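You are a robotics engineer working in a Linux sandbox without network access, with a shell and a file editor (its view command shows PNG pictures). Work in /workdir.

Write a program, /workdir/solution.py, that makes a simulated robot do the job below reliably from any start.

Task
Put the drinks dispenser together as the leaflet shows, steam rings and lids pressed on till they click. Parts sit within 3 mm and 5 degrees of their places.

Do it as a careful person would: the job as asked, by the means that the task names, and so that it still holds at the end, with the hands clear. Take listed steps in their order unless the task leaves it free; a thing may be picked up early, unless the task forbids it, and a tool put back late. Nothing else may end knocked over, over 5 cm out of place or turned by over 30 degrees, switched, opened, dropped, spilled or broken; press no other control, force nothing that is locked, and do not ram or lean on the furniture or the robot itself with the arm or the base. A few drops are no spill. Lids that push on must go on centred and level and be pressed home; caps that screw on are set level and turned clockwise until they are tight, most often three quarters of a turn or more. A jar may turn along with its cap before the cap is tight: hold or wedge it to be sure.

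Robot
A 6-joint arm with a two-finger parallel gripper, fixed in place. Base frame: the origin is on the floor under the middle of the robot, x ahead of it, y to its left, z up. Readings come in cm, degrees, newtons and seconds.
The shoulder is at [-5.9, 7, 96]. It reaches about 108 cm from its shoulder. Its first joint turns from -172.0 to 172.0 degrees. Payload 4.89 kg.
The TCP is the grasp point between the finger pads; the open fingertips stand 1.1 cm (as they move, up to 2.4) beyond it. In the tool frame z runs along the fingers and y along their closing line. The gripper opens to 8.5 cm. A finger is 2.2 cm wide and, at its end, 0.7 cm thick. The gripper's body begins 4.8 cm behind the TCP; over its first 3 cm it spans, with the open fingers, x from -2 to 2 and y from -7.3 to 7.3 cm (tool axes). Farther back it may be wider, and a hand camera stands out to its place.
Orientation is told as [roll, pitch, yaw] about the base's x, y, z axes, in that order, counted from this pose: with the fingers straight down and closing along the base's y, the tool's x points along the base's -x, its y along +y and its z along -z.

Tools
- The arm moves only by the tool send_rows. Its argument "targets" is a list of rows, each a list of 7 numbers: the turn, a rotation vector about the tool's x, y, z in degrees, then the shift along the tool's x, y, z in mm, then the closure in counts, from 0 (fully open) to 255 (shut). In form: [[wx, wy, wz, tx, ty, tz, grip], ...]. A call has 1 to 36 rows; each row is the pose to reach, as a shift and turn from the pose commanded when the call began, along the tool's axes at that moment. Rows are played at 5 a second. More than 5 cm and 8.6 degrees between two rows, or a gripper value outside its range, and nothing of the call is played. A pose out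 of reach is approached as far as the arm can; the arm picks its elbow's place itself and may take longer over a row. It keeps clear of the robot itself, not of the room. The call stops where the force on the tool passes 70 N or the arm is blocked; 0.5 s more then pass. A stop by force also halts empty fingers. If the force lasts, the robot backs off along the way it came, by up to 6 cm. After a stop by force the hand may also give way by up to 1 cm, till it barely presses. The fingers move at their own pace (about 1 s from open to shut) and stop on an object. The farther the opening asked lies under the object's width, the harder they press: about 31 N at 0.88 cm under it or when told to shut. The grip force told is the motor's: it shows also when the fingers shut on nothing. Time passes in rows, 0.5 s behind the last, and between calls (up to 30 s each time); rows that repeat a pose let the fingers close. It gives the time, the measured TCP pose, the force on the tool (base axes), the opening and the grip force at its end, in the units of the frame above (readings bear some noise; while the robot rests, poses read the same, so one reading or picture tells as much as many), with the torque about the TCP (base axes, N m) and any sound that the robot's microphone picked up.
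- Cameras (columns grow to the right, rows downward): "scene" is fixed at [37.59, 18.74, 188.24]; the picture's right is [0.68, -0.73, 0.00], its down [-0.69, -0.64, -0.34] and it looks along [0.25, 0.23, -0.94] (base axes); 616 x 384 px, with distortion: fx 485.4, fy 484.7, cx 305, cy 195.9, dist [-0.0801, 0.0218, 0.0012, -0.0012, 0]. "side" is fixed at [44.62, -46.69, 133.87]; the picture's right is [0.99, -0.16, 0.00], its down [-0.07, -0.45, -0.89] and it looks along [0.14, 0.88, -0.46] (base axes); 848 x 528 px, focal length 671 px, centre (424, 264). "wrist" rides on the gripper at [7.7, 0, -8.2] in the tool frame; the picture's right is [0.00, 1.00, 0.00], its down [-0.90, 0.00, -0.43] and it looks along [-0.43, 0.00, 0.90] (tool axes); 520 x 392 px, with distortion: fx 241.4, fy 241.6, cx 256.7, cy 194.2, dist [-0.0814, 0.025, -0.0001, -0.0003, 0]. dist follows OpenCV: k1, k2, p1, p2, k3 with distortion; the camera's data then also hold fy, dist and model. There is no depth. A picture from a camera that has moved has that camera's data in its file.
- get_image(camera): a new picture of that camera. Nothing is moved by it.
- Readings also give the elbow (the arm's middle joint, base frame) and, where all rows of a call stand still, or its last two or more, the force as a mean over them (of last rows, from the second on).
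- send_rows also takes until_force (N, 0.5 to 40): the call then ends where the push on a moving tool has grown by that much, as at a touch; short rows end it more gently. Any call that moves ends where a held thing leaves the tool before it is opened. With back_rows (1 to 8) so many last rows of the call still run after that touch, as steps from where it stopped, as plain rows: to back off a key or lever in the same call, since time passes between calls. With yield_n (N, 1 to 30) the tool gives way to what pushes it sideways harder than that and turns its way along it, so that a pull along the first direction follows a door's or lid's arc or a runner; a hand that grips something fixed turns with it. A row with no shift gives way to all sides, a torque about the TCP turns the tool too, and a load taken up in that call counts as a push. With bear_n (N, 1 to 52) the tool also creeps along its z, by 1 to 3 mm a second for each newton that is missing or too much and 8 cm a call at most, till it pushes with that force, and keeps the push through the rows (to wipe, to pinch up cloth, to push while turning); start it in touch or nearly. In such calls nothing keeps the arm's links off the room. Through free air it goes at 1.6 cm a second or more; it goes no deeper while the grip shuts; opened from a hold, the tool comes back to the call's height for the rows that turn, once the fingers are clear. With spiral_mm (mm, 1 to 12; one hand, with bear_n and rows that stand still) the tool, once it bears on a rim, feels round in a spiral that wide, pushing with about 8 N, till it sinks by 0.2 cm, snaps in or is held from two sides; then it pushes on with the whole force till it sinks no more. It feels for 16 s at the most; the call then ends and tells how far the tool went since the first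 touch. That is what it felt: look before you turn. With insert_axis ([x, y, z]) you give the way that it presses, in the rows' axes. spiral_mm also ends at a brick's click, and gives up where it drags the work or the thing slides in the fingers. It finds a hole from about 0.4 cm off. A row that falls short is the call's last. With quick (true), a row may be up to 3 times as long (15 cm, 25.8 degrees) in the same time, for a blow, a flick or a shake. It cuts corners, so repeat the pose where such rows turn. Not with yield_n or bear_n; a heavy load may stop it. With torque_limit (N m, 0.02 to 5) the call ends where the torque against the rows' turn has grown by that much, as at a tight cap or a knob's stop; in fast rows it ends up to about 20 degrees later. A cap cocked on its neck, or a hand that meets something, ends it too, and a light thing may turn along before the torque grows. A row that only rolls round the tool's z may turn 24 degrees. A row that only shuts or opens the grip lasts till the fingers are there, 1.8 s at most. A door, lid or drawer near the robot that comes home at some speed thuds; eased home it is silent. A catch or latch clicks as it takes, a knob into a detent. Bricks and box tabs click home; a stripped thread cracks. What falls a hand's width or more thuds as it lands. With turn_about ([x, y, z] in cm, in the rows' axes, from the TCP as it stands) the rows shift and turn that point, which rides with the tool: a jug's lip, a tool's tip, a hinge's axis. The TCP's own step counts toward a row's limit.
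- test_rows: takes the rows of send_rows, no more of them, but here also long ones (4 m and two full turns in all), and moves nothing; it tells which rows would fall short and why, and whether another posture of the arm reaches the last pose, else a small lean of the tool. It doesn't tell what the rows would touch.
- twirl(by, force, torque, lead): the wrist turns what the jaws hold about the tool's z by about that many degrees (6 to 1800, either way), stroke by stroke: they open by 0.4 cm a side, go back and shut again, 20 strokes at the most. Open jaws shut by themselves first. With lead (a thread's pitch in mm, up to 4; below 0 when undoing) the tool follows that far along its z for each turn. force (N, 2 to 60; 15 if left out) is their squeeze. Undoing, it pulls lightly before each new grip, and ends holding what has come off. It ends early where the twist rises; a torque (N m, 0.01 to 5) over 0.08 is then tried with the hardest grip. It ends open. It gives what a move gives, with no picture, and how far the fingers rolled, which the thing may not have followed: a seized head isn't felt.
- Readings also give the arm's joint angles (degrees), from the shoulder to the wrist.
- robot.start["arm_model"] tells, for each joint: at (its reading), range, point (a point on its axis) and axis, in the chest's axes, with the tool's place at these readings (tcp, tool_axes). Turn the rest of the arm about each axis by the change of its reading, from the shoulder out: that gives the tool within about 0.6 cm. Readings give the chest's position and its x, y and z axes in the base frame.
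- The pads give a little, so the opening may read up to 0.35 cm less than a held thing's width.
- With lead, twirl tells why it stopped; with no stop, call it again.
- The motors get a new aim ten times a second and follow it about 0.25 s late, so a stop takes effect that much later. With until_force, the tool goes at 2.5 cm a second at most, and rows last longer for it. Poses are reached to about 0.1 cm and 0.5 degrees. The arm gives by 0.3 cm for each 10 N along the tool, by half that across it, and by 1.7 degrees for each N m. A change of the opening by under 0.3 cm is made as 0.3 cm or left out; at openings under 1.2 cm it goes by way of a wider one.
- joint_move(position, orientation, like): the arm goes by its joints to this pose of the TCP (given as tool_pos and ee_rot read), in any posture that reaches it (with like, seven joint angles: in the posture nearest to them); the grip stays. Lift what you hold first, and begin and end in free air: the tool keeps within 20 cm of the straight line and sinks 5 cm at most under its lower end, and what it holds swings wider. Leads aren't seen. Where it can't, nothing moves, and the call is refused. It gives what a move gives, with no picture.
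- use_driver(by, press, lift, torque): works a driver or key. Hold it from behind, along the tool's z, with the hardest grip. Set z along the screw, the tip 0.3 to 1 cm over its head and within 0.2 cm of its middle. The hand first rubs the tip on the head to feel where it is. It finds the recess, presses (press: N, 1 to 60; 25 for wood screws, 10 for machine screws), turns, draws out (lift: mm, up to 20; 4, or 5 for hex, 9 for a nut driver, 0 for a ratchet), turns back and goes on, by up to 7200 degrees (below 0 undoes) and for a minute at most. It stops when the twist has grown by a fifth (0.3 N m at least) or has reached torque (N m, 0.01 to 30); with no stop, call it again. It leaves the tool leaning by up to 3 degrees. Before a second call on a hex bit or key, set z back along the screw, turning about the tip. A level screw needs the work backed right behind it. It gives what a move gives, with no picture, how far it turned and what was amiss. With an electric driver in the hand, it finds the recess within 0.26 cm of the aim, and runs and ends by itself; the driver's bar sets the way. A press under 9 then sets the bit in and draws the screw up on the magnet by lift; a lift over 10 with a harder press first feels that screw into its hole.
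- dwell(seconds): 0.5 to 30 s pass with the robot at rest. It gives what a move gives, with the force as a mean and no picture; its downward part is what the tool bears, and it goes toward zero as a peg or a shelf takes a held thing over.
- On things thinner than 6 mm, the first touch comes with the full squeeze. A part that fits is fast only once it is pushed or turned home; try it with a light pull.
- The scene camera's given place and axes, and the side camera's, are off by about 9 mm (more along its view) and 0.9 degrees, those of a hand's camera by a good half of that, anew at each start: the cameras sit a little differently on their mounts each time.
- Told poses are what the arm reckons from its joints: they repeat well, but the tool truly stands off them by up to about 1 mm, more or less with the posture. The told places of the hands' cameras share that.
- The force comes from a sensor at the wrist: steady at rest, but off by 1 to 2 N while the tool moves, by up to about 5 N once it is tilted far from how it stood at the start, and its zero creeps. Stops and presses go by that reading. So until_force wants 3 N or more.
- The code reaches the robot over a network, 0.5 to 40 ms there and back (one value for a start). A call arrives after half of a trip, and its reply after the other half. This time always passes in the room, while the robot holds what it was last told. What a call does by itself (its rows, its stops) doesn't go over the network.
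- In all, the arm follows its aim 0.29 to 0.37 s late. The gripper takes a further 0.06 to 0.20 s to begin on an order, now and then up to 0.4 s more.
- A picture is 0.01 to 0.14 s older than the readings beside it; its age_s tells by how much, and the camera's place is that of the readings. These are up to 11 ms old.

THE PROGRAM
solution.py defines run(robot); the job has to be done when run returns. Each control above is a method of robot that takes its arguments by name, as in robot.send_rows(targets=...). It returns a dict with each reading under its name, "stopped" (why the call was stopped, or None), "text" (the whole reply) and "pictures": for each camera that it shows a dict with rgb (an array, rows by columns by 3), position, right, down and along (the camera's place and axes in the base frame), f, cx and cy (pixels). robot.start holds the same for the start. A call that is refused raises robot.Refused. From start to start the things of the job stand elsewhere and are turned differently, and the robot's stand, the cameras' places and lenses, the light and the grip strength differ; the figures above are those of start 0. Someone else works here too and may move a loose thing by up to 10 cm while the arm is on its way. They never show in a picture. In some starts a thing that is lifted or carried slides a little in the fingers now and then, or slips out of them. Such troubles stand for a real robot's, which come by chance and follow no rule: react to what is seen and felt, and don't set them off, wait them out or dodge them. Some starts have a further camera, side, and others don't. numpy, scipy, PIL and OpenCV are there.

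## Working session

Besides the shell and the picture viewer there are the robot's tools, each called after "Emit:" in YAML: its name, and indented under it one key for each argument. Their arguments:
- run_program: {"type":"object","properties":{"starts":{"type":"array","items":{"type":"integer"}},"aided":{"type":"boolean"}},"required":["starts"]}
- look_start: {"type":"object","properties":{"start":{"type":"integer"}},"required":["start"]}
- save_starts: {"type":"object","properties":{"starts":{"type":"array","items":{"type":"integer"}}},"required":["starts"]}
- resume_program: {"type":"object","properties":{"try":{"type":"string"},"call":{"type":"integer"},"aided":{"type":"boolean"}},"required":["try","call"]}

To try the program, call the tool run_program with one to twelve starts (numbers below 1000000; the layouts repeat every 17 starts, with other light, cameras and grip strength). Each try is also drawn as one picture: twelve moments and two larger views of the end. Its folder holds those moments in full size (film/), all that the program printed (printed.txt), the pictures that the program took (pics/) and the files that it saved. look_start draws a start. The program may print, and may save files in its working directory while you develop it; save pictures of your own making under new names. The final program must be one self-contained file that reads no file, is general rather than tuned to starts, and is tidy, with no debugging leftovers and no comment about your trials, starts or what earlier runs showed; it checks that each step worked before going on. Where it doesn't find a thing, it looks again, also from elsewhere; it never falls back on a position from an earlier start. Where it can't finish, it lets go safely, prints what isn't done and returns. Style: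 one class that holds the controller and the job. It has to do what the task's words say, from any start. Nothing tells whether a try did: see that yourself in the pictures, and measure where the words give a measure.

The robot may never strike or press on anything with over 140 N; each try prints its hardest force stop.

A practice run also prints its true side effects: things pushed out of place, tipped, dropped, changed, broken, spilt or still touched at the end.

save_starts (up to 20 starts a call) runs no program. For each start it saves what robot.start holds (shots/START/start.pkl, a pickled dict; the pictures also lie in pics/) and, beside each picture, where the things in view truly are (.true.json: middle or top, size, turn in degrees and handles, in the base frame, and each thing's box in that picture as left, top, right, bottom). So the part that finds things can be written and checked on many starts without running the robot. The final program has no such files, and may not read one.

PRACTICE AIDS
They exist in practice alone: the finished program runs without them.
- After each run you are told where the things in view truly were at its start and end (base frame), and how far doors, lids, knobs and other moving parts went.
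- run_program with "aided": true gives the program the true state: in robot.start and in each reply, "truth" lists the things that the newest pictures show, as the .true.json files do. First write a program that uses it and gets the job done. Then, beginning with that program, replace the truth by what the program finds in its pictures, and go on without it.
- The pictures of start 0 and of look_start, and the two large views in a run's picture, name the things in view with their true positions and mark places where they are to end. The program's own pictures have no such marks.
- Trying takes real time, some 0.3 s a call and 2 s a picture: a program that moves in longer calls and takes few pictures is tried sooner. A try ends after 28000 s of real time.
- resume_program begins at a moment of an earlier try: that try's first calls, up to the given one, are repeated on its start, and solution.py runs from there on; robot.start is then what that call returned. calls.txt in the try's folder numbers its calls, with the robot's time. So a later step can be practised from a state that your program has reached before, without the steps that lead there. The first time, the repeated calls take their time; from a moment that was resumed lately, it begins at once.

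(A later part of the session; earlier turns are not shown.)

Emit:
run_program:
  starts: [216,227,228,229,230,231,232,233,234,235,236,237]
  aided: true

```text
start 216: the program ran to its end; ended at 962 s after 483 calls; force stops 0; side effects: none; picture: runs/036_start216/film.png
truly, at the start (base frame, cm): drinks dispenser body middle [56.0, 46.2, 81.9], turned -46.0 degrees; drip pan middle [80.5, 28.8, 75.7], turned -44.0 degrees; drip grid middle [72.5, 21.8, 75.5], turned -44.0 degrees; red nozzle middle [69.1, 34.2, 76.6], turned -44.0 degrees; mixing funnel middle [61.3, 23.1, 76.7], turned -44.0 degrees; orange canister middle [44.5, 65.6, 78.3], turned -44.0 degrees; powder stirrer middle [17.6, 77.4, 76.8], turned 130.0 degrees; red nozzle middle [74.3, 11.8, 76.6], turned 8.0 degrees; mixing funnel middle [89.8, 15.8, 75.7], turned 9.0 degrees; cocoa canister middle [38.1, 72.0, 78.3], turned -44.0 degrees; powder stirrer middle [30.2, 64.0, 77.8], turned -44.0 degrees; red nozzle middle [88.0, 12.5, 75.2], turned 19.0 degrees; mixing funnel middle [74.8, 0.8, 75.7], turned 137.0 degrees; tea canister middle [31.6, 78.3, 78.3], turned -44.0 degrees; powder stirrer middle [36.6, 57.7, 77.8], turned -44.0 degrees; steam ring middle [56.6, 18.2, 75.7], turned -44.0 degrees
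truly, at the end (base frame, cm): drinks dispenser body middle [56.0, 46.2, 81.9], turned -46.0 degrees; drip pan middle [50.8, 41.1, 75.9], turned -46.0 degrees; drip grid middle [52.5, 42.7, 76.5], turned 134.0 degrees; red nozzle middle [47.3, 48.6, 85.1], turned -31.0 degrees; mixing funnel middle [47.2, 48.5, 87.4], turned -12.0 degrees; orange canister middle [51.3, 52.6, 92.3], turned -46.0 degrees; powder stirrer middle [64.2, 43.1, 92.2], turned 44.0 degrees; red nozzle middle [52.7, 43.0, 85.1], turned 43.0 degrees; mixing funnel middle [52.6, 43.0, 87.4], turned 61.0 degrees; cocoa canister middle [56.8, 46.9, 92.3], turned -46.0 degrees; powder stirrer middle [58.8, 48.8, 92.2], turned -47.0 degrees; red nozzle middle [58.1, 37.3, 85.1], turned 92.0 degrees; mixing funnel middle [58.1, 37.2, 87.4], turned -175.0 degrees; tea canister middle [62.2, 41.2, 92.3], turned -46.0 degrees; powder stirrer middle [53.4, 54.5, 92.2], turned -47.0 degrees; steam ring middle [47.2, 48.5, 89.2], turned -16.0 degrees
The dispenser is assembled.
t962 real1293 cpu66 rss241

start 227: the program ran to its end; ended at 1170 s after 582 calls; force stops 0; side effects: none; picture: runs/036_start227/film.png
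truly, at the start (base frame, cm): drinks dispenser body middle [60.4, 48.6, 81.9], turned -152.0 degrees; drip pan middle [85.4, 33.8, 75.7], turned -45.0 degrees; drip grid middle [77.2, 27.0, 75.5], turned -45.0 degrees; red nozzle middle [74.1, 39.5, 76.6], turned -45.0 degrees; mixing funnel middle [66.0, 28.6, 76.7], turned -45.0 degrees; orange canister middle [48.1, 68.6, 78.3], turned -45.0 degrees; powder stirrer middle [21.9, 81.5, 76.8], turned 48.0 degrees; red nozzle middle [89.6, 16.3, 75.6], turned 38.0 degrees; mixing funnel middle [72.4, 22.2, 76.7], turned -45.0 degrees; cocoa canister middle [41.7, 75.0, 78.3], turned -45.0 degrees; powder stirrer middle [33.8, 67.0, 77.8], turned -45.0 degrees; red nozzle middle [95.5, 17.6, 75.6], turned -42.0 degrees; mixing funnel middle [78.8, 15.8, 76.7], turned -45.0 degrees; tea canister middle [35.4, 81.3, 78.3], turned -45.0 degrees; powder stirrer middle [42.6, 52.1, 76.8], turned 137.0 degrees; steam ring middle [61.1, 21.9, 75.7], turned 50.0 degrees
truly, at the end (base frame, cm): drinks dispenser body middle [57.4, 48.9, 81.9], turned -160.0 degrees; drip pan middle [54.8, 55.6, 75.9], turned -160.0 degrees; drip grid middle [55.7, 53.5, 76.5], turned 20.0 degrees; red nozzle middle [63.2, 55.9, 85.1], turned -25.0 degrees; mixing funnel middle [63.2, 55.9, 87.4], turned -19.0 degrees; orange canister middle [65.1, 50.6, 92.3], turned -160.0 degrees; powder stirrer middle [58.8, 45.3, 92.2], turned 20.0 degrees; red nozzle middle [55.9, 53.1, 85.1], turned 69.0 degrees; mixing funnel middle [55.8, 53.1, 87.4], turned -11.0 degrees; cocoa canister middle [57.8, 47.9, 92.3], turned -160.0 degrees; powder stirrer middle [66.1, 48.0, 92.2], turned -70.0 degrees; red nozzle middle [48.6, 50.5, 85.1],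 turned 111.0 degrees; mixing funnel middle [48.6, 50.6, 87.4], turned -9.0 degrees; tea canister middle [50.5, 45.3, 92.3], turned -160.0 degrees; powder stirrer middle [51.4, 42.7, 92.2], turned 110.0 degrees; steam ring middle [63.2, 55.9, 89.2], turned 81.0 degrees
The dispenser is assembled.
t1170 real1440 cpu79 rss239 15:slipped out

start 228: the program ran to its end; ended at 1033 s after 548 calls; force stops 0; side effects: none; picture: runs/036_start228/film.png
truly, at the start (base frame, cm): drinks dispenser body middle [58.5, 57.1, 81.9], turned -45.0 degrees; drip pan middle [85.4, 40.9, 75.7], turned -45.0 degrees; drip grid middle [77.2, 34.1, 75.5], turned -45.0 degrees; red nozzle middle [66.8, 45.8, 75.5], turned 150.0 degrees; mixing funnel middle [66.0, 35.6, 76.7], turned -45.0 degrees; orange canister middle [52.5, 76.9, 78.3], turned 130.0 degrees; powder stirrer middle [21.4, 88.1, 76.8], turned -114.0 degrees; red nozzle middle [88.7, 24.5, 75.6], turned 113.0 degrees; mixing funnel middle [72.4, 29.3, 76.7], turned -45.0 degrees; cocoa canister middle [41.7, 82.0, 78.3], turned -45.0 degrees; powder stirrer middle [33.8, 74.1, 77.8], turned -45.0 degrees; red nozzle middle [87.5, 33.1, 76.6], turned -45.0 degrees; mixing funnel middle [78.8, 22.9, 76.7], turned -45.0 degrees; tea canister middle [37.4, 90.6, 78.3], turned -36.0 degrees; powder stirrer middle [39.6, 55.2, 76.8], turned 44.0 degrees; steam ring middle [61.2, 30.8, 75.7], turned -45.0 degrees
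truly, at the end (base frame, cm): drinks dispenser body middle [58.5, 57.1, 81.9], turned -45.0 degrees; drip pan middle [53.5, 52.1, 75.9], turned -45.0 degrees; drip grid middle [55.1, 53.6, 76.5], turned -45.0 degrees; red nozzle middle [49.9, 59.4, 85.1], turned 90.0 degrees; mixing funnel middle [49.9, 59.5, 87.4], turned -22.0 degrees; orange canister middle [53.9, 63.4, 92.3], turned -45.0 degrees; powder stirrer middle [66.8, 54.3, 92.2], turned 137.0 degrees; red nozzle middle [60.9, 48.3, 85.1], turned 140.0 degrees; mixing funnel middle [55.3, 54.0, 87.4], turned -22.0 degrees; cocoa canister middle [59.3, 57.9, 92.3], turned -45.0 degrees; powder stirrer middle [61.3, 59.9, 92.2], turned -45.0 degrees; red nozzle middle [55.4, 54.0, 85.1], turned -16.0 degrees; mixing funnel middle [60.9, 48.3, 87.4], turned -16.0 degrees; tea canister middle [64.8, 52.3, 92.3], turned -45.0 degrees; powder stirrer middle [55.9, 65.4, 92.2], turned -45.0 degrees; steam ring middle [49.9, 59.5, 89.2], turned -13.0 degrees
The dispenser is assembled.
t1033 real1305 cpu69 rss238 3:slipped out; 5:isn't where it was

start 229: the program ran to its end; ended at 912 s after 481 calls; force stops 0; side effects: none; picture: runs/036_start229/film.png
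truly, at the start (base frame, cm): drinks dispenser body middle [60.4, 45.5, 81.9], turned -42.0 degrees; drip pan middle [86.3, 27.1, 75.7], turned -50.0 degrees; drip grid middle [77.6, 21.0, 75.5], turned -50.0 degrees; red nozzle middle [75.5, 33.7, 76.6], turned -50.0 degrees; mixing funnel middle [89.3, 8.1, 76.2], turned -145.0 degrees; orange canister middle [48.1, 61.5, 78.3], turned -45.0 degrees; powder stirrer middle [29.8, 74.9, 77.8], turned -52.0 degrees; red nozzle middle [78.9, 29.7, 76.6], turned -50.0 degrees; mixing funnel middle [72.4, 16.6, 76.7], turned -50.0 degrees; cocoa canister middle [41.7, 67.9, 78.3], turned -45.0 degrees; powder stirrer middle [33.8, 60.0, 77.8], turned -45.0 degrees; red nozzle middle [87.8, 19.2, 76.6], turned -50.0 degrees; mixing funnel middle [78.2, 9.7, 76.7], turned -50.0 degrees; tea canister middle [39.9, 79.2, 78.3], turned 156.0 degrees; powder stirrer middle [43.8, 51.9, 77.8], turned 40.0 degrees; steam ring middle [63.3, 18.4, 75.7], turned 147.0 degrees
truly, at the end (base frame, cm): drinks dispenser body middle [60.4, 45.5, 81.9], turned -42.0 degrees; drip pan middle [55.6, 40.1, 75.9], turned -42.0 degrees; drip grid middle [57.0, 41.8, 76.5], turned -42.0 degrees; red nozzle middle [51.5, 47.4, 85.1], turned -31.0 degrees; mixing funnel middle [63.0, 36.9, 87.4], turned -31.0 degrees; orange canister middle [55.3, 51.5, 92.3], turned -42.0 degrees; powder stirrer middle [68.8, 43.1, 92.2], turned -132.0 degrees; red nozzle middle [57.5, 42.1, 85.1], turned -38.0 degrees; mixing funnel middle [51.5, 47.4, 87.4], turned -19.0 degrees; cocoa canister middle [61.2, 46.2, 92.3], turned -42.0 degrees; powder stirrer middle [63.1, 48.3, 92.2], turned -41.0 degrees; red nozzle middle [63.1, 36.9, 85.1],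 turned -37.0 degrees; mixing funnel middle [57.5, 42.0, 87.4], turned -16.0 degrees; tea canister middle [67.0, 41.1, 92.3], turned -42.0 degrees; powder stirrer middle [57.2, 53.6, 92.2], turned 46.0 degrees; steam ring middle [51.5, 47.4, 89.2], turned 166.0 degrees
The dispenser is assembled.
t912 real1163 cpu60 rss238

start 230: the program ran to its end; ended at 1075 s after 560 calls; force stops 0; side effects: none; picture: runs/036_start230/film.png
truly, at the start (base frame, cm): drinks dispenser body middle [58.2, 50.1, 81.9], turned -125.0 degrees; drip pan middle [87.9, 37.7, 75.7], turned -40.0 degrees; drip grid middle [80.4, 30.2, 75.5], turned -40.0 degrees; red nozzle middle [69.9, 43.2, 75.2], turned -51.0 degrees; mixing funnel middle [93.7, 21.2, 75.7], turned 67.0 degrees; orange canister middle [53.1, 75.5, 78.3], turned 135.0 degrees; powder stirrer middle [26.5, 82.9, 77.3], turned 158.0 degrees; red nozzle middle [80.1, 39.0, 76.6], turned -40.0 degrees; mixing funnel middle [76.1, 25.0, 76.7], turned -40.0 degrees; cocoa canister middle [45.3, 78.5, 78.3], turned -45.0 degrees; powder stirrer middle [37.3, 70.6, 77.8], turned -45.0 degrees; red nozzle middle [87.4, 14.8, 75.6], turned 171.0 degrees; mixing funnel middle [83.0, 19.2, 76.7], turned -40.0 degrees; tea canister middle [42.4, 90.9, 78.3], turned -144.0 degrees; powder stirrer middle [44.8, 64.5, 77.8], turned -14.0 degrees; steam ring middle [64.8, 25.5, 75.7], turned -40.0 degrees
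truly, at the end (base frame, cm): drinks dispenser body middle [61.2, 53.0, 81.9], turned -117.0 degrees; drip pan middle [54.9, 56.3, 75.9], turned -117.0 degrees; drip grid middle [56.9, 55.2, 76.5], turned 63.0 degrees; red nozzle middle [60.8, 61.9, 85.1], turned 123.0 degrees; mixing funnel middle [53.6, 48.0, 87.4], turned 86.0 degrees; orange canister middle [65.8, 59.4, 92.3], turned -117.0 degrees; powder stirrer middle [64.8, 51.2, 92.2], turned 154.0 degrees; red nozzle middle [57.3, 54.9, 85.1], turned -33.0 degrees; mixing funnel middle [60.9, 61.8, 87.4], turned 19.0 degrees; cocoa canister middle [62.2, 52.5, 92.3], turned -117.0 degrees; powder stirrer middle [68.3, 58.0, 92.2], turned -27.0 degrees; red nozzle middle [53.6, 48.1, 85.1], turned -160.0 degrees; mixing funnel middle [57.2, 54.8, 87.4], turned -4.0 degrees; tea canister middle [58.7, 45.5, 92.3], turned -117.0 degrees; powder stirrer middle [61.2, 44.3, 92.2], turned -26.0 degrees; steam ring middle [60.9, 61.8, 89.2], turned -15.0 degrees
The dispenser is assembled.
t1075 real1293 cpu65 rss239

start 231: the program ran to its end; ended at 1002 s after 530 calls; force stops 0; side effects: none; picture: runs/036_start231/film.png
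truly, at the start (base frame, cm): drinks dispenser body middle [67.0, 49.7, 81.9], turned -47.0 degrees; drip pan middle [92.5, 33.8, 75.7], turned -45.0 degrees; drip grid middle [84.3, 27.0, 75.5], turned -45.0 degrees; red nozzle middle [81.2, 39.5, 76.6], turned -45.0 degrees; mixing funnel middle [73.1, 28.6, 76.7], turned -45.0 degrees; orange canister middle [55.2, 68.6, 78.3], turned -45.0 degrees; powder stirrer middle [34.5, 73.4, 77.8], turned -45.0 degrees; red nozzle middle [96.0, 15.4, 75.6], turned -56.0 degrees; mixing funnel middle [79.5, 22.2, 76.7], turned -45.0 degrees; cocoa canister middle [48.8, 75.0, 78.3], turned -45.0 degrees; powder stirrer middle [40.9, 67.0, 77.8], turned -45.0 degrees; red nozzle middle [72.2, 19.4, 76.6], turned 120.0 degrees; mixing funnel middle [85.8, 15.8, 76.7], turned -45.0 degrees; tea canister middle [45.8, 85.5, 78.3], turned -35.0 degrees; powder stirrer middle [42.9, 55.8, 77.8], turned 121.0 degrees; steam ring middle [82.8, 6.4, 75.4], turned 147.0 degrees
truly, at the end (base frame, cm): drinks dispenser body middle [67.0, 49.7, 81.9], turned -47.0 degrees; drip pan middle [61.7, 44.8, 75.9], turned -47.0 degrees; drip grid middle [63.4, 46.4, 76.5], turned 133.0 degrees; red nozzle middle [58.5, 52.2, 85.1], turned -23.0 degrees; mixing funnel middle [58.5, 52.1, 87.4], turned -17.0 degrees; orange canister middle [62.5, 56.2, 92.3], turned -47.0 degrees; powder stirrer middle [75.2, 46.7, 92.2], turned -48.0 degrees; red nozzle middle [69.1, 40.9, 85.1], turned -25.0 degrees; mixing funnel middle [63.6, 46.6, 87.4], turned -17.0 degrees; cocoa canister middle [67.9, 50.4, 92.3], turned -47.0 degrees; powder stirrer middle [70.0, 52.3, 92.2], turned -46.0 degrees; red nozzle middle [63.7, 46.6, 85.1],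 turned 147.0 degrees; mixing funnel middle [69.0, 40.8, 87.4], turned -18.0 degrees; tea canister middle [73.2, 44.8, 92.3], turned -47.0 degrees; powder stirrer middle [64.6, 58.1, 92.2], turned 132.0 degrees; steam ring middle [63.6, 46.6, 89.2], turned 179.0 degrees
The dispenser is assembled.
t1002 real1207 cpu63 rss238 1:slipped out; 11:slipped out

start 232: the program ran to its end; ended at 995 s after 537 calls; force stops 0; side effects: none; picture: runs/036_start232/film.png
truly, at the start (base frame, cm): drinks dispenser body middle [69.5, -27.9, 81.9], turned -136.0 degrees; drip pan middle [52.3, -54.9, 75.7], turned -135.0 degrees; drip grid middle [45.6, -46.6, 75.5], turned -135.0 degrees; red nozzle middle [58.0, -43.6, 76.6], turned -135.0 degrees; mixing funnel middle [47.2, -35.5, 76.7], turned -135.0 degrees; orange canister middle [86.6, -16.0, 78.3], turned -136.0 degrees; powder stirrer middle [94.9, 7.5, 77.8], turned 112.0 degrees; red nozzle middle [54.3, -47.2, 76.6], turned -135.0 degrees; mixing funnel middle [40.8, -41.8, 76.7], turned -135.0 degrees; cocoa canister middle [93.1, -9.8, 78.3], turned -136.0 degrees; powder stirrer middle [85.4, -1.7, 77.8], turned -136.0 degrees; red nozzle middle [36.8, -46.7, 76.6], turned -76.0 degrees; mixing funnel middle [37.7, -62.4, 75.7], turned 80.0 degrees; tea canister middle [99.6, -3.6, 78.3], turned -136.0 degrees; powder stirrer middle [60.4, -13.9, 76.8], turned 167.0 degrees; steam ring middle [42.4, -30.6, 75.7], turned -135.0 degrees
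truly, at the end (base frame, cm): drinks dispenser body middle [69.5, -27.9, 81.9], turned -136.0 degrees; drip pan middle [64.6, -22.7, 75.9], turned -137.0 degrees; drip grid middle [66.2, -24.3, 76.5], turned 43.0 degrees; red nozzle middle [72.0, -19.3, 85.1], turned -108.0 degrees; mixing funnel middle [72.0, -19.4, 87.4], turned -114.0 degrees; orange canister middle [75.9, -23.2, 92.3], turned -136.0 degrees; powder stirrer middle [66.6, -36.0, 92.2], turned 135.0 degrees; red nozzle middle [66.4, -24.6, 85.1], turned -104.0 degrees; mixing funnel middle [66.4, -24.6, 87.4], turned -118.0 degrees; cocoa canister middle [70.3, -28.7, 92.3], turned -136.0 degrees; powder stirrer middle [77.9, -25.2, 92.2], turned -137.0 degrees; red nozzle middle [60.7, -30.0, 85.1], turned -46.0 degrees; mixing funnel middle [60.6, -30.0, 87.4], turned 139.0 degrees; tea canister middle [64.6, -34.0, 92.3], turned -136.0 degrees; powder stirrer middle [72.3, -30.7, 92.2], turned 134.0 degrees; steam ring middle [72.0, -19.4, 89.2], turned -110.0 degrees
The dispenser is assembled.
t995 real1192 cpu58 rss265 18:no hold on the part

start 233: the program ran to its end; ended at 986 s after 513 calls; force stops 0; side effects: none; picture: runs/036_start233/film.png
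truly, at the start (base frame, cm): drinks dispenser body middle [56.0, 46.2, 81.9], turned -46.0 degrees; drip pan middle [80.5, 28.8, 75.7], turned -44.0 degrees; drip grid middle [72.5, 21.8, 75.5], turned -44.0 degrees; red nozzle middle [69.1, 34.2, 76.6], turned -44.0 degrees; mixing funnel middle [61.3, 23.1, 76.7], turned -44.0 degrees; orange canister middle [44.5, 65.6, 78.3], turned -44.0 degrees; powder stirrer middle [17.6, 77.4, 76.8], turned 130.0 degrees; red nozzle middle [74.3, 11.8, 76.6], turned 8.0 degrees; mixing funnel middle [89.8, 15.8, 75.7], turned 9.0 degrees; cocoa canister middle [38.1, 72.0, 78.3], turned -44.0 degrees; powder stirrer middle [30.2, 64.0, 77.8], turned -44.0 degrees; red nozzle middle [88.0, 12.5, 75.2], turned 19.0 degrees; mixing funnel middle [74.8, 0.8, 75.7], turned 137.0 degrees; tea canister middle [31.6, 78.3, 78.3], turned -44.0 degrees; powder stirrer middle [36.6, 57.7, 77.8], turned -44.0 degrees; steam ring middle [56.6, 18.2, 75.7], turned -44.0 degrees
truly, at the end (base frame, cm): drinks dispenser body middle [56.0, 46.2, 81.9], turned -46.0 degrees; drip pan middle [50.8, 41.2, 75.9], turned -46.0 degrees; drip grid middle [52.4, 42.7, 76.5], turned -46.0 degrees; red nozzle middle [47.3, 48.7, 85.1], turned -32.0 degrees; mixing funnel middle [47.3, 48.7, 87.4], turned -14.0 degrees; orange canister middle [51.4, 52.6, 92.3], turned -46.0 degrees; powder stirrer middle [64.1, 43.3, 92.2], turned 44.0 degrees; red nozzle middle [52.7, 43.1, 85.1], turned 35.0 degrees; mixing funnel middle [52.7, 43.0, 87.4], turned 65.0 degrees; cocoa canister middle [56.7, 46.9, 92.3], turned -46.0 degrees; powder stirrer middle [58.7, 48.9, 92.2], turned -45.0 degrees; red nozzle middle [58.2, 37.4, 85.1], turned 89.0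 degrees; mixing funnel middle [58.2, 37.5, 87.4], turned -170.0 degrees; tea canister middle [62.1, 41.3, 92.3], turned -46.0 degrees; powder stirrer middle [53.3, 54.6, 92.2], turned -47.0 degrees; steam ring middle [47.3, 48.7, 89.2], turned -8.0 degrees
The dispenser is assembled.
t986 real1238 cpu63 rss238 8:no hold on the part

start 234: the program ran to its end; ended at 944 s after 515 calls; force stops 0; side effects: none; picture: runs/036_start234/film.png
truly, at the start (base frame, cm): drinks dispenser body middle [66.1, 49.5, 81.9], turned -50.0 degrees; drip pan middle [92.5, 33.8, 75.7], turned -45.0 degrees; drip grid middle [84.3, 27.0, 75.5], turned -45.0 degrees; red nozzle middle [83.1, 43.1, 76.6], turned 54.0 degrees; mixing funnel middle [73.1, 28.6, 76.7], turned -45.0 degrees; orange canister middle [55.2, 68.6, 78.3], turned -45.0 degrees; powder stirrer middle [29.2, 80.0, 76.8], turned 150.0 degrees; red nozzle middle [90.8, 9.8, 75.6], turned 155.0 degrees; mixing funnel middle [79.5, 22.2, 76.7], turned -45.0 degrees; cocoa canister middle [48.8, 75.0, 78.3], turned -45.0 degrees; powder stirrer middle [40.9, 67.0, 77.8], turned -45.0 degrees; red nozzle middle [87.0, 6.3, 75.6], turned 156.0 degrees; mixing funnel middle [103.2, 23.5, 75.7], turned -125.0 degrees; tea canister middle [42.4, 81.3, 78.3], turned -45.0 degrees; powder stirrer middle [44.6, 61.0, 77.8], turned 72.0 degrees; steam ring middle [68.3, 23.8, 75.7], turned -45.0 degrees
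truly, at the end (base frame, cm): drinks dispenser body middle [66.0, 49.5, 81.9], turned -50.0 degrees; drip pan middle [60.5, 44.9, 75.9], turned -50.0 degrees; drip grid middle [62.3, 46.4, 76.5], turned -50.0 degrees; red nozzle middle [57.5, 52.6, 85.1], turned 66.0 degrees; mixing funnel middle [57.4, 52.7, 87.4], turned -26.0 degrees; orange canister middle [61.9, 56.1, 92.3], turned -50.0 degrees; powder stirrer middle [74.1, 46.0, 92.2], turned 131.0 degrees; red nozzle middle [62.6, 46.7, 85.1], turned -178.0 degrees; mixing funnel middle [62.7, 46.7, 87.4], turned -23.0 degrees; cocoa canister middle [66.9, 50.1, 92.3], turned -50.0 degrees; powder stirrer middle [69.0, 51.9, 92.2], turned -50.0 degrees; red nozzle middle [67.6, 40.6, 85.1], turned 177.0 degrees; mixing funnel middle [67.5, 40.6, 87.4], turned -111.0 degrees; tea canister middle [71.9, 44.2, 92.3], turned -50.0 degrees; powder stirrer middle [64.0, 58.0, 92.2], turned 41.0 degrees; steam ring middle [57.4, 52.7, 89.2], turned -17.0 degrees
The dispenser is assembled.
t944 real1154 cpu53 rss239 2:no hold on the part

start 235: the program ran to its end; ended at 1147 s after 603 calls; force stops 0; side effects: none; picture: runs/036_start235/film.png
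truly, at the start (base frame, cm): drinks dispenser body middle [57.6, 50.3, 81.9], turned -51.0 degrees; drip pan middle [81.9, 30.3, 75.7], turned -45.0 degrees; drip grid middle [73.7, 23.5, 75.5], turned -45.0 degrees; red nozzle middle [69.4, 38.7, 76.6], turned -120.0 degrees; mixing funnel middle [62.5, 25.0, 76.7], turned -45.0 degrees; orange canister middle [44.5, 65.1, 78.3], turned -45.0 degrees; powder stirrer middle [24.0, 80.0, 76.8], turned 141.0 degrees; red nozzle middle [89.8, 16.8, 75.6], turned -122.0 degrees; mixing funnel middle [68.9, 18.7, 76.7], turned -45.0 degrees; cocoa canister middle [38.2, 71.4, 78.3], turned -45.0 degrees; powder stirrer middle [28.2, 62.4, 77.8], turned -137.0 degrees; red nozzle middle [74.9, 11.1, 76.6], turned 48.0 degrees; mixing funnel middle [81.6, 8.6, 75.7], turned -107.0 degrees; tea canister middle [31.8, 77.8, 78.3], turned -45.0 degrees; powder stirrer middle [40.8, 36.8, 76.8], turned 64.0 degrees; steam ring middle [57.7, 20.2, 75.7], turned -45.0 degrees
truly, at the end (base frame, cm): drinks dispenser body middle [57.6, 50.3, 81.9], turned -51.0 degrees; drip pan middle [52.0, 45.9, 75.9], turned -51.0 degrees; drip grid middle [53.8, 47.3, 76.5], turned -51.0 degrees; red nozzle middle [49.3, 53.5, 85.1], turned -96.0 degrees; mixing funnel middle [49.3, 53.4, 87.4], turned -15.0 degrees; orange canister middle [53.6, 57.1, 92.3], turned -51.0 degrees; powder stirrer middle [65.6, 46.8, 92.2], turned 128.0 degrees; red nozzle middle [59.0, 41.5, 85.1], turned -96.0 degrees; mixing funnel middle [54.0, 47.4, 87.4], turned -13.0 degrees; cocoa canister middle [58.5, 51.1, 92.3], turned -52.0 degrees; powder stirrer middle [60.7, 52.8, 92.2], turned -143.0 degrees; red nozzle middle [54.1, 47.5, 85.1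], turned 82.0 degrees; mixing funnel middle [58.9, 41.4, 87.4], turned -75.0 degrees; tea canister middle [63.4, 45.1, 92.3], turned -51.0 degrees; powder stirrer middle [55.7, 58.9, 92.2], turned 39.0 degrees; steam ring middle [49.3, 53.4, 89.2], turned -15.0 degrees
The dispenser is assembled.
t1147 real1348 cpu68 rss240 9:slipped out; 10:slipped out; 11:slipped out; 19:slipped out

start 236: the program ran to its end; ended at 1325 s after 689 calls; force stops 0; side effects: none; picture: runs/036_start236/film.png
truly, at the start (base frame, cm): drinks dispenser body middle [69.6, 61.1, 81.9], turned 153.0 degrees; drip pan middle [92.5, 40.9, 75.7], turned -45.0 degrees; drip grid middle [84.3, 34.1, 75.5], turned -45.0 degrees; red nozzle middle [81.2, 46.5, 76.6], turned -45.0 degrees; mixing funnel middle [73.1, 35.6, 76.7], turned -45.0 degrees; orange canister middle [55.2, 75.7, 78.3], turned -45.0 degrees; powder stirrer middle [30.5, 87.3, 76.8], turned -12.0 degrees; red nozzle middle [84.9, 42.8, 76.6], turned -45.0 degrees; mixing funnel middle [79.5, 29.3, 76.7], turned -45.0 degrees; cocoa canister middle [48.8, 82.0, 78.3], turned -45.0 degrees; powder stirrer middle [40.9, 74.1, 77.8], turned -45.0 degrees; red nozzle middle [100.5, 28.1, 75.6], turned 141.0 degrees; mixing funnel middle [94.7, 21.8, 75.7], turned 87.0 degrees; tea canister middle [42.4, 88.4, 78.3], turned -45.0 degrees; powder stirrer middle [36.8, 59.3, 77.8], turned -121.0 degrees; steam ring middle [68.3, 30.8, 75.7], turned -45.0 degrees
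truly, at the end (base frame, cm): drinks dispenser body middle [63.2, 55.4, 81.9], turned -117.0 degrees; drip pan middle [56.9, 58.8, 75.9], turned -117.0 degrees; drip grid middle [58.9, 57.7, 76.5], turned 63.0 degrees; red nozzle middle [62.9, 64.4, 85.1], turned -23.0 degrees; mixing funnel middle [62.8, 64.5, 87.4], turned 65.0 degrees; orange canister middle [67.7, 61.9, 92.3], turned -117.0 degrees; powder stirrer middle [63.1, 46.6, 92.2], turned -27.0 degrees; red nozzle middle [59.2, 57.4, 85.1], turned -26.0 degrees; mixing funnel middle [59.3, 57.4, 87.4], turned 34.0 degrees; cocoa canister middle [64.2, 55.0, 92.3], turned -117.0 degrees; powder stirrer middle [70.2, 60.6, 92.2], turned -29.0 degrees; red nozzle middle [55.6, 50.5, 85.1], turned 154.0 degrees; mixing funnel middle [55.6, 50.4, 87.4], turned 122.0 degrees; tea canister middle [60.6, 47.9, 92.3], turned -117.0 degrees; powder stirrer middle [66.7, 53.7, 92.2], turned -109.0 degrees; steam ring middle [62.8, 64.5, 89.2], turned -20.0 degrees
The dispenser is assembled.
t1325 real1517 cpu77 rss239 0:no hold on the part; 7:slipped out; 7:slipped out

start 237: the program ran to its end; ended at 1120 s after 598 calls; force stops 0; side effects: none; picture: runs/036_start237/film.png
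truly, at the start (base frame, cm): drinks dispenser body middle [65.6, 43.0, 81.9], turned -45.0 degrees; drip pan middle [92.5, 26.7, 75.7], turned -45.0 degrees; drip grid middle [84.3, 19.9, 75.5], turned -45.0 degrees; red nozzle middle [81.3, 39.1, 75.2], turned -140.0 degrees; mixing funnel middle [73.1, 21.5, 76.7], turned -45.0 degrees; orange canister middle [55.2, 61.5, 78.3], turned -45.0 degrees; powder stirrer middle [32.7, 67.0, 77.8], turned -148.0 degrees; red nozzle middle [96.0, 8.6, 75.6], turned 66.0 degrees; mixing funnel middle [79.5, 15.1, 76.7], turned -45.0 degrees; cocoa canister middle [48.8, 67.9, 78.3], turned -45.0 degrees; powder stirrer middle [40.9, 60.0, 77.8], turned -45.0 degrees; red nozzle middle [103.4, 16.8, 75.6], turned 46.0 degrees; mixing funnel middle [85.8, 8.8, 76.7], turned -45.0 degrees; tea canister middle [42.4, 74.2, 78.3], turned -45.0 degrees; powder stirrer middle [44.6, 47.0, 77.8], turned -111.0 degrees; steam ring middle [68.3, 16.7, 75.7], turned -45.0 degrees
truly, at the end (base frame, cm): drinks dispenser body middle [65.6, 43.0, 81.9], turned -45.0 degrees; drip pan middle [60.6, 37.9, 75.9], turned -45.0 degrees; drip grid middle [62.1, 39.5, 76.5], turned 135.0 degrees; red nozzle middle [57.0, 45.3, 85.1], turned 59.0 degrees; mixing funnel middle [57.0, 45.2, 87.4], turned -15.0 degrees; orange canister middle [60.9, 49.3, 92.3], turned -45.0 degrees; powder stirrer middle [73.9, 40.1, 92.2], turned 135.0 degrees; red nozzle middle [62.5, 39.8, 85.1], turned 103.0 degrees; mixing funnel middle [62.6, 39.8, 87.4], turned -18.0 degrees; cocoa canister middle [66.4, 43.8, 92.3], turned -45.0 degrees; powder stirrer middle [68.5, 45.7, 92.2], turned -45.0 degrees; red nozzle middle [67.9, 34.2, 85.1],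 turned 68.0 degrees; mixing funnel middle [67.9, 34.1, 87.4], turned -19.0 degrees; tea canister middle [71.9, 38.2, 92.3], turned -45.0 degrees; powder stirrer middle [63.0, 51.3, 92.2], turned -135.0 degrees; steam ring middle [57.0, 45.2, 89.2], turned -17.0 degrees
The dispenser is assembled.
t1120 real1313 cpu74 rss302 0:no hold on the part
```

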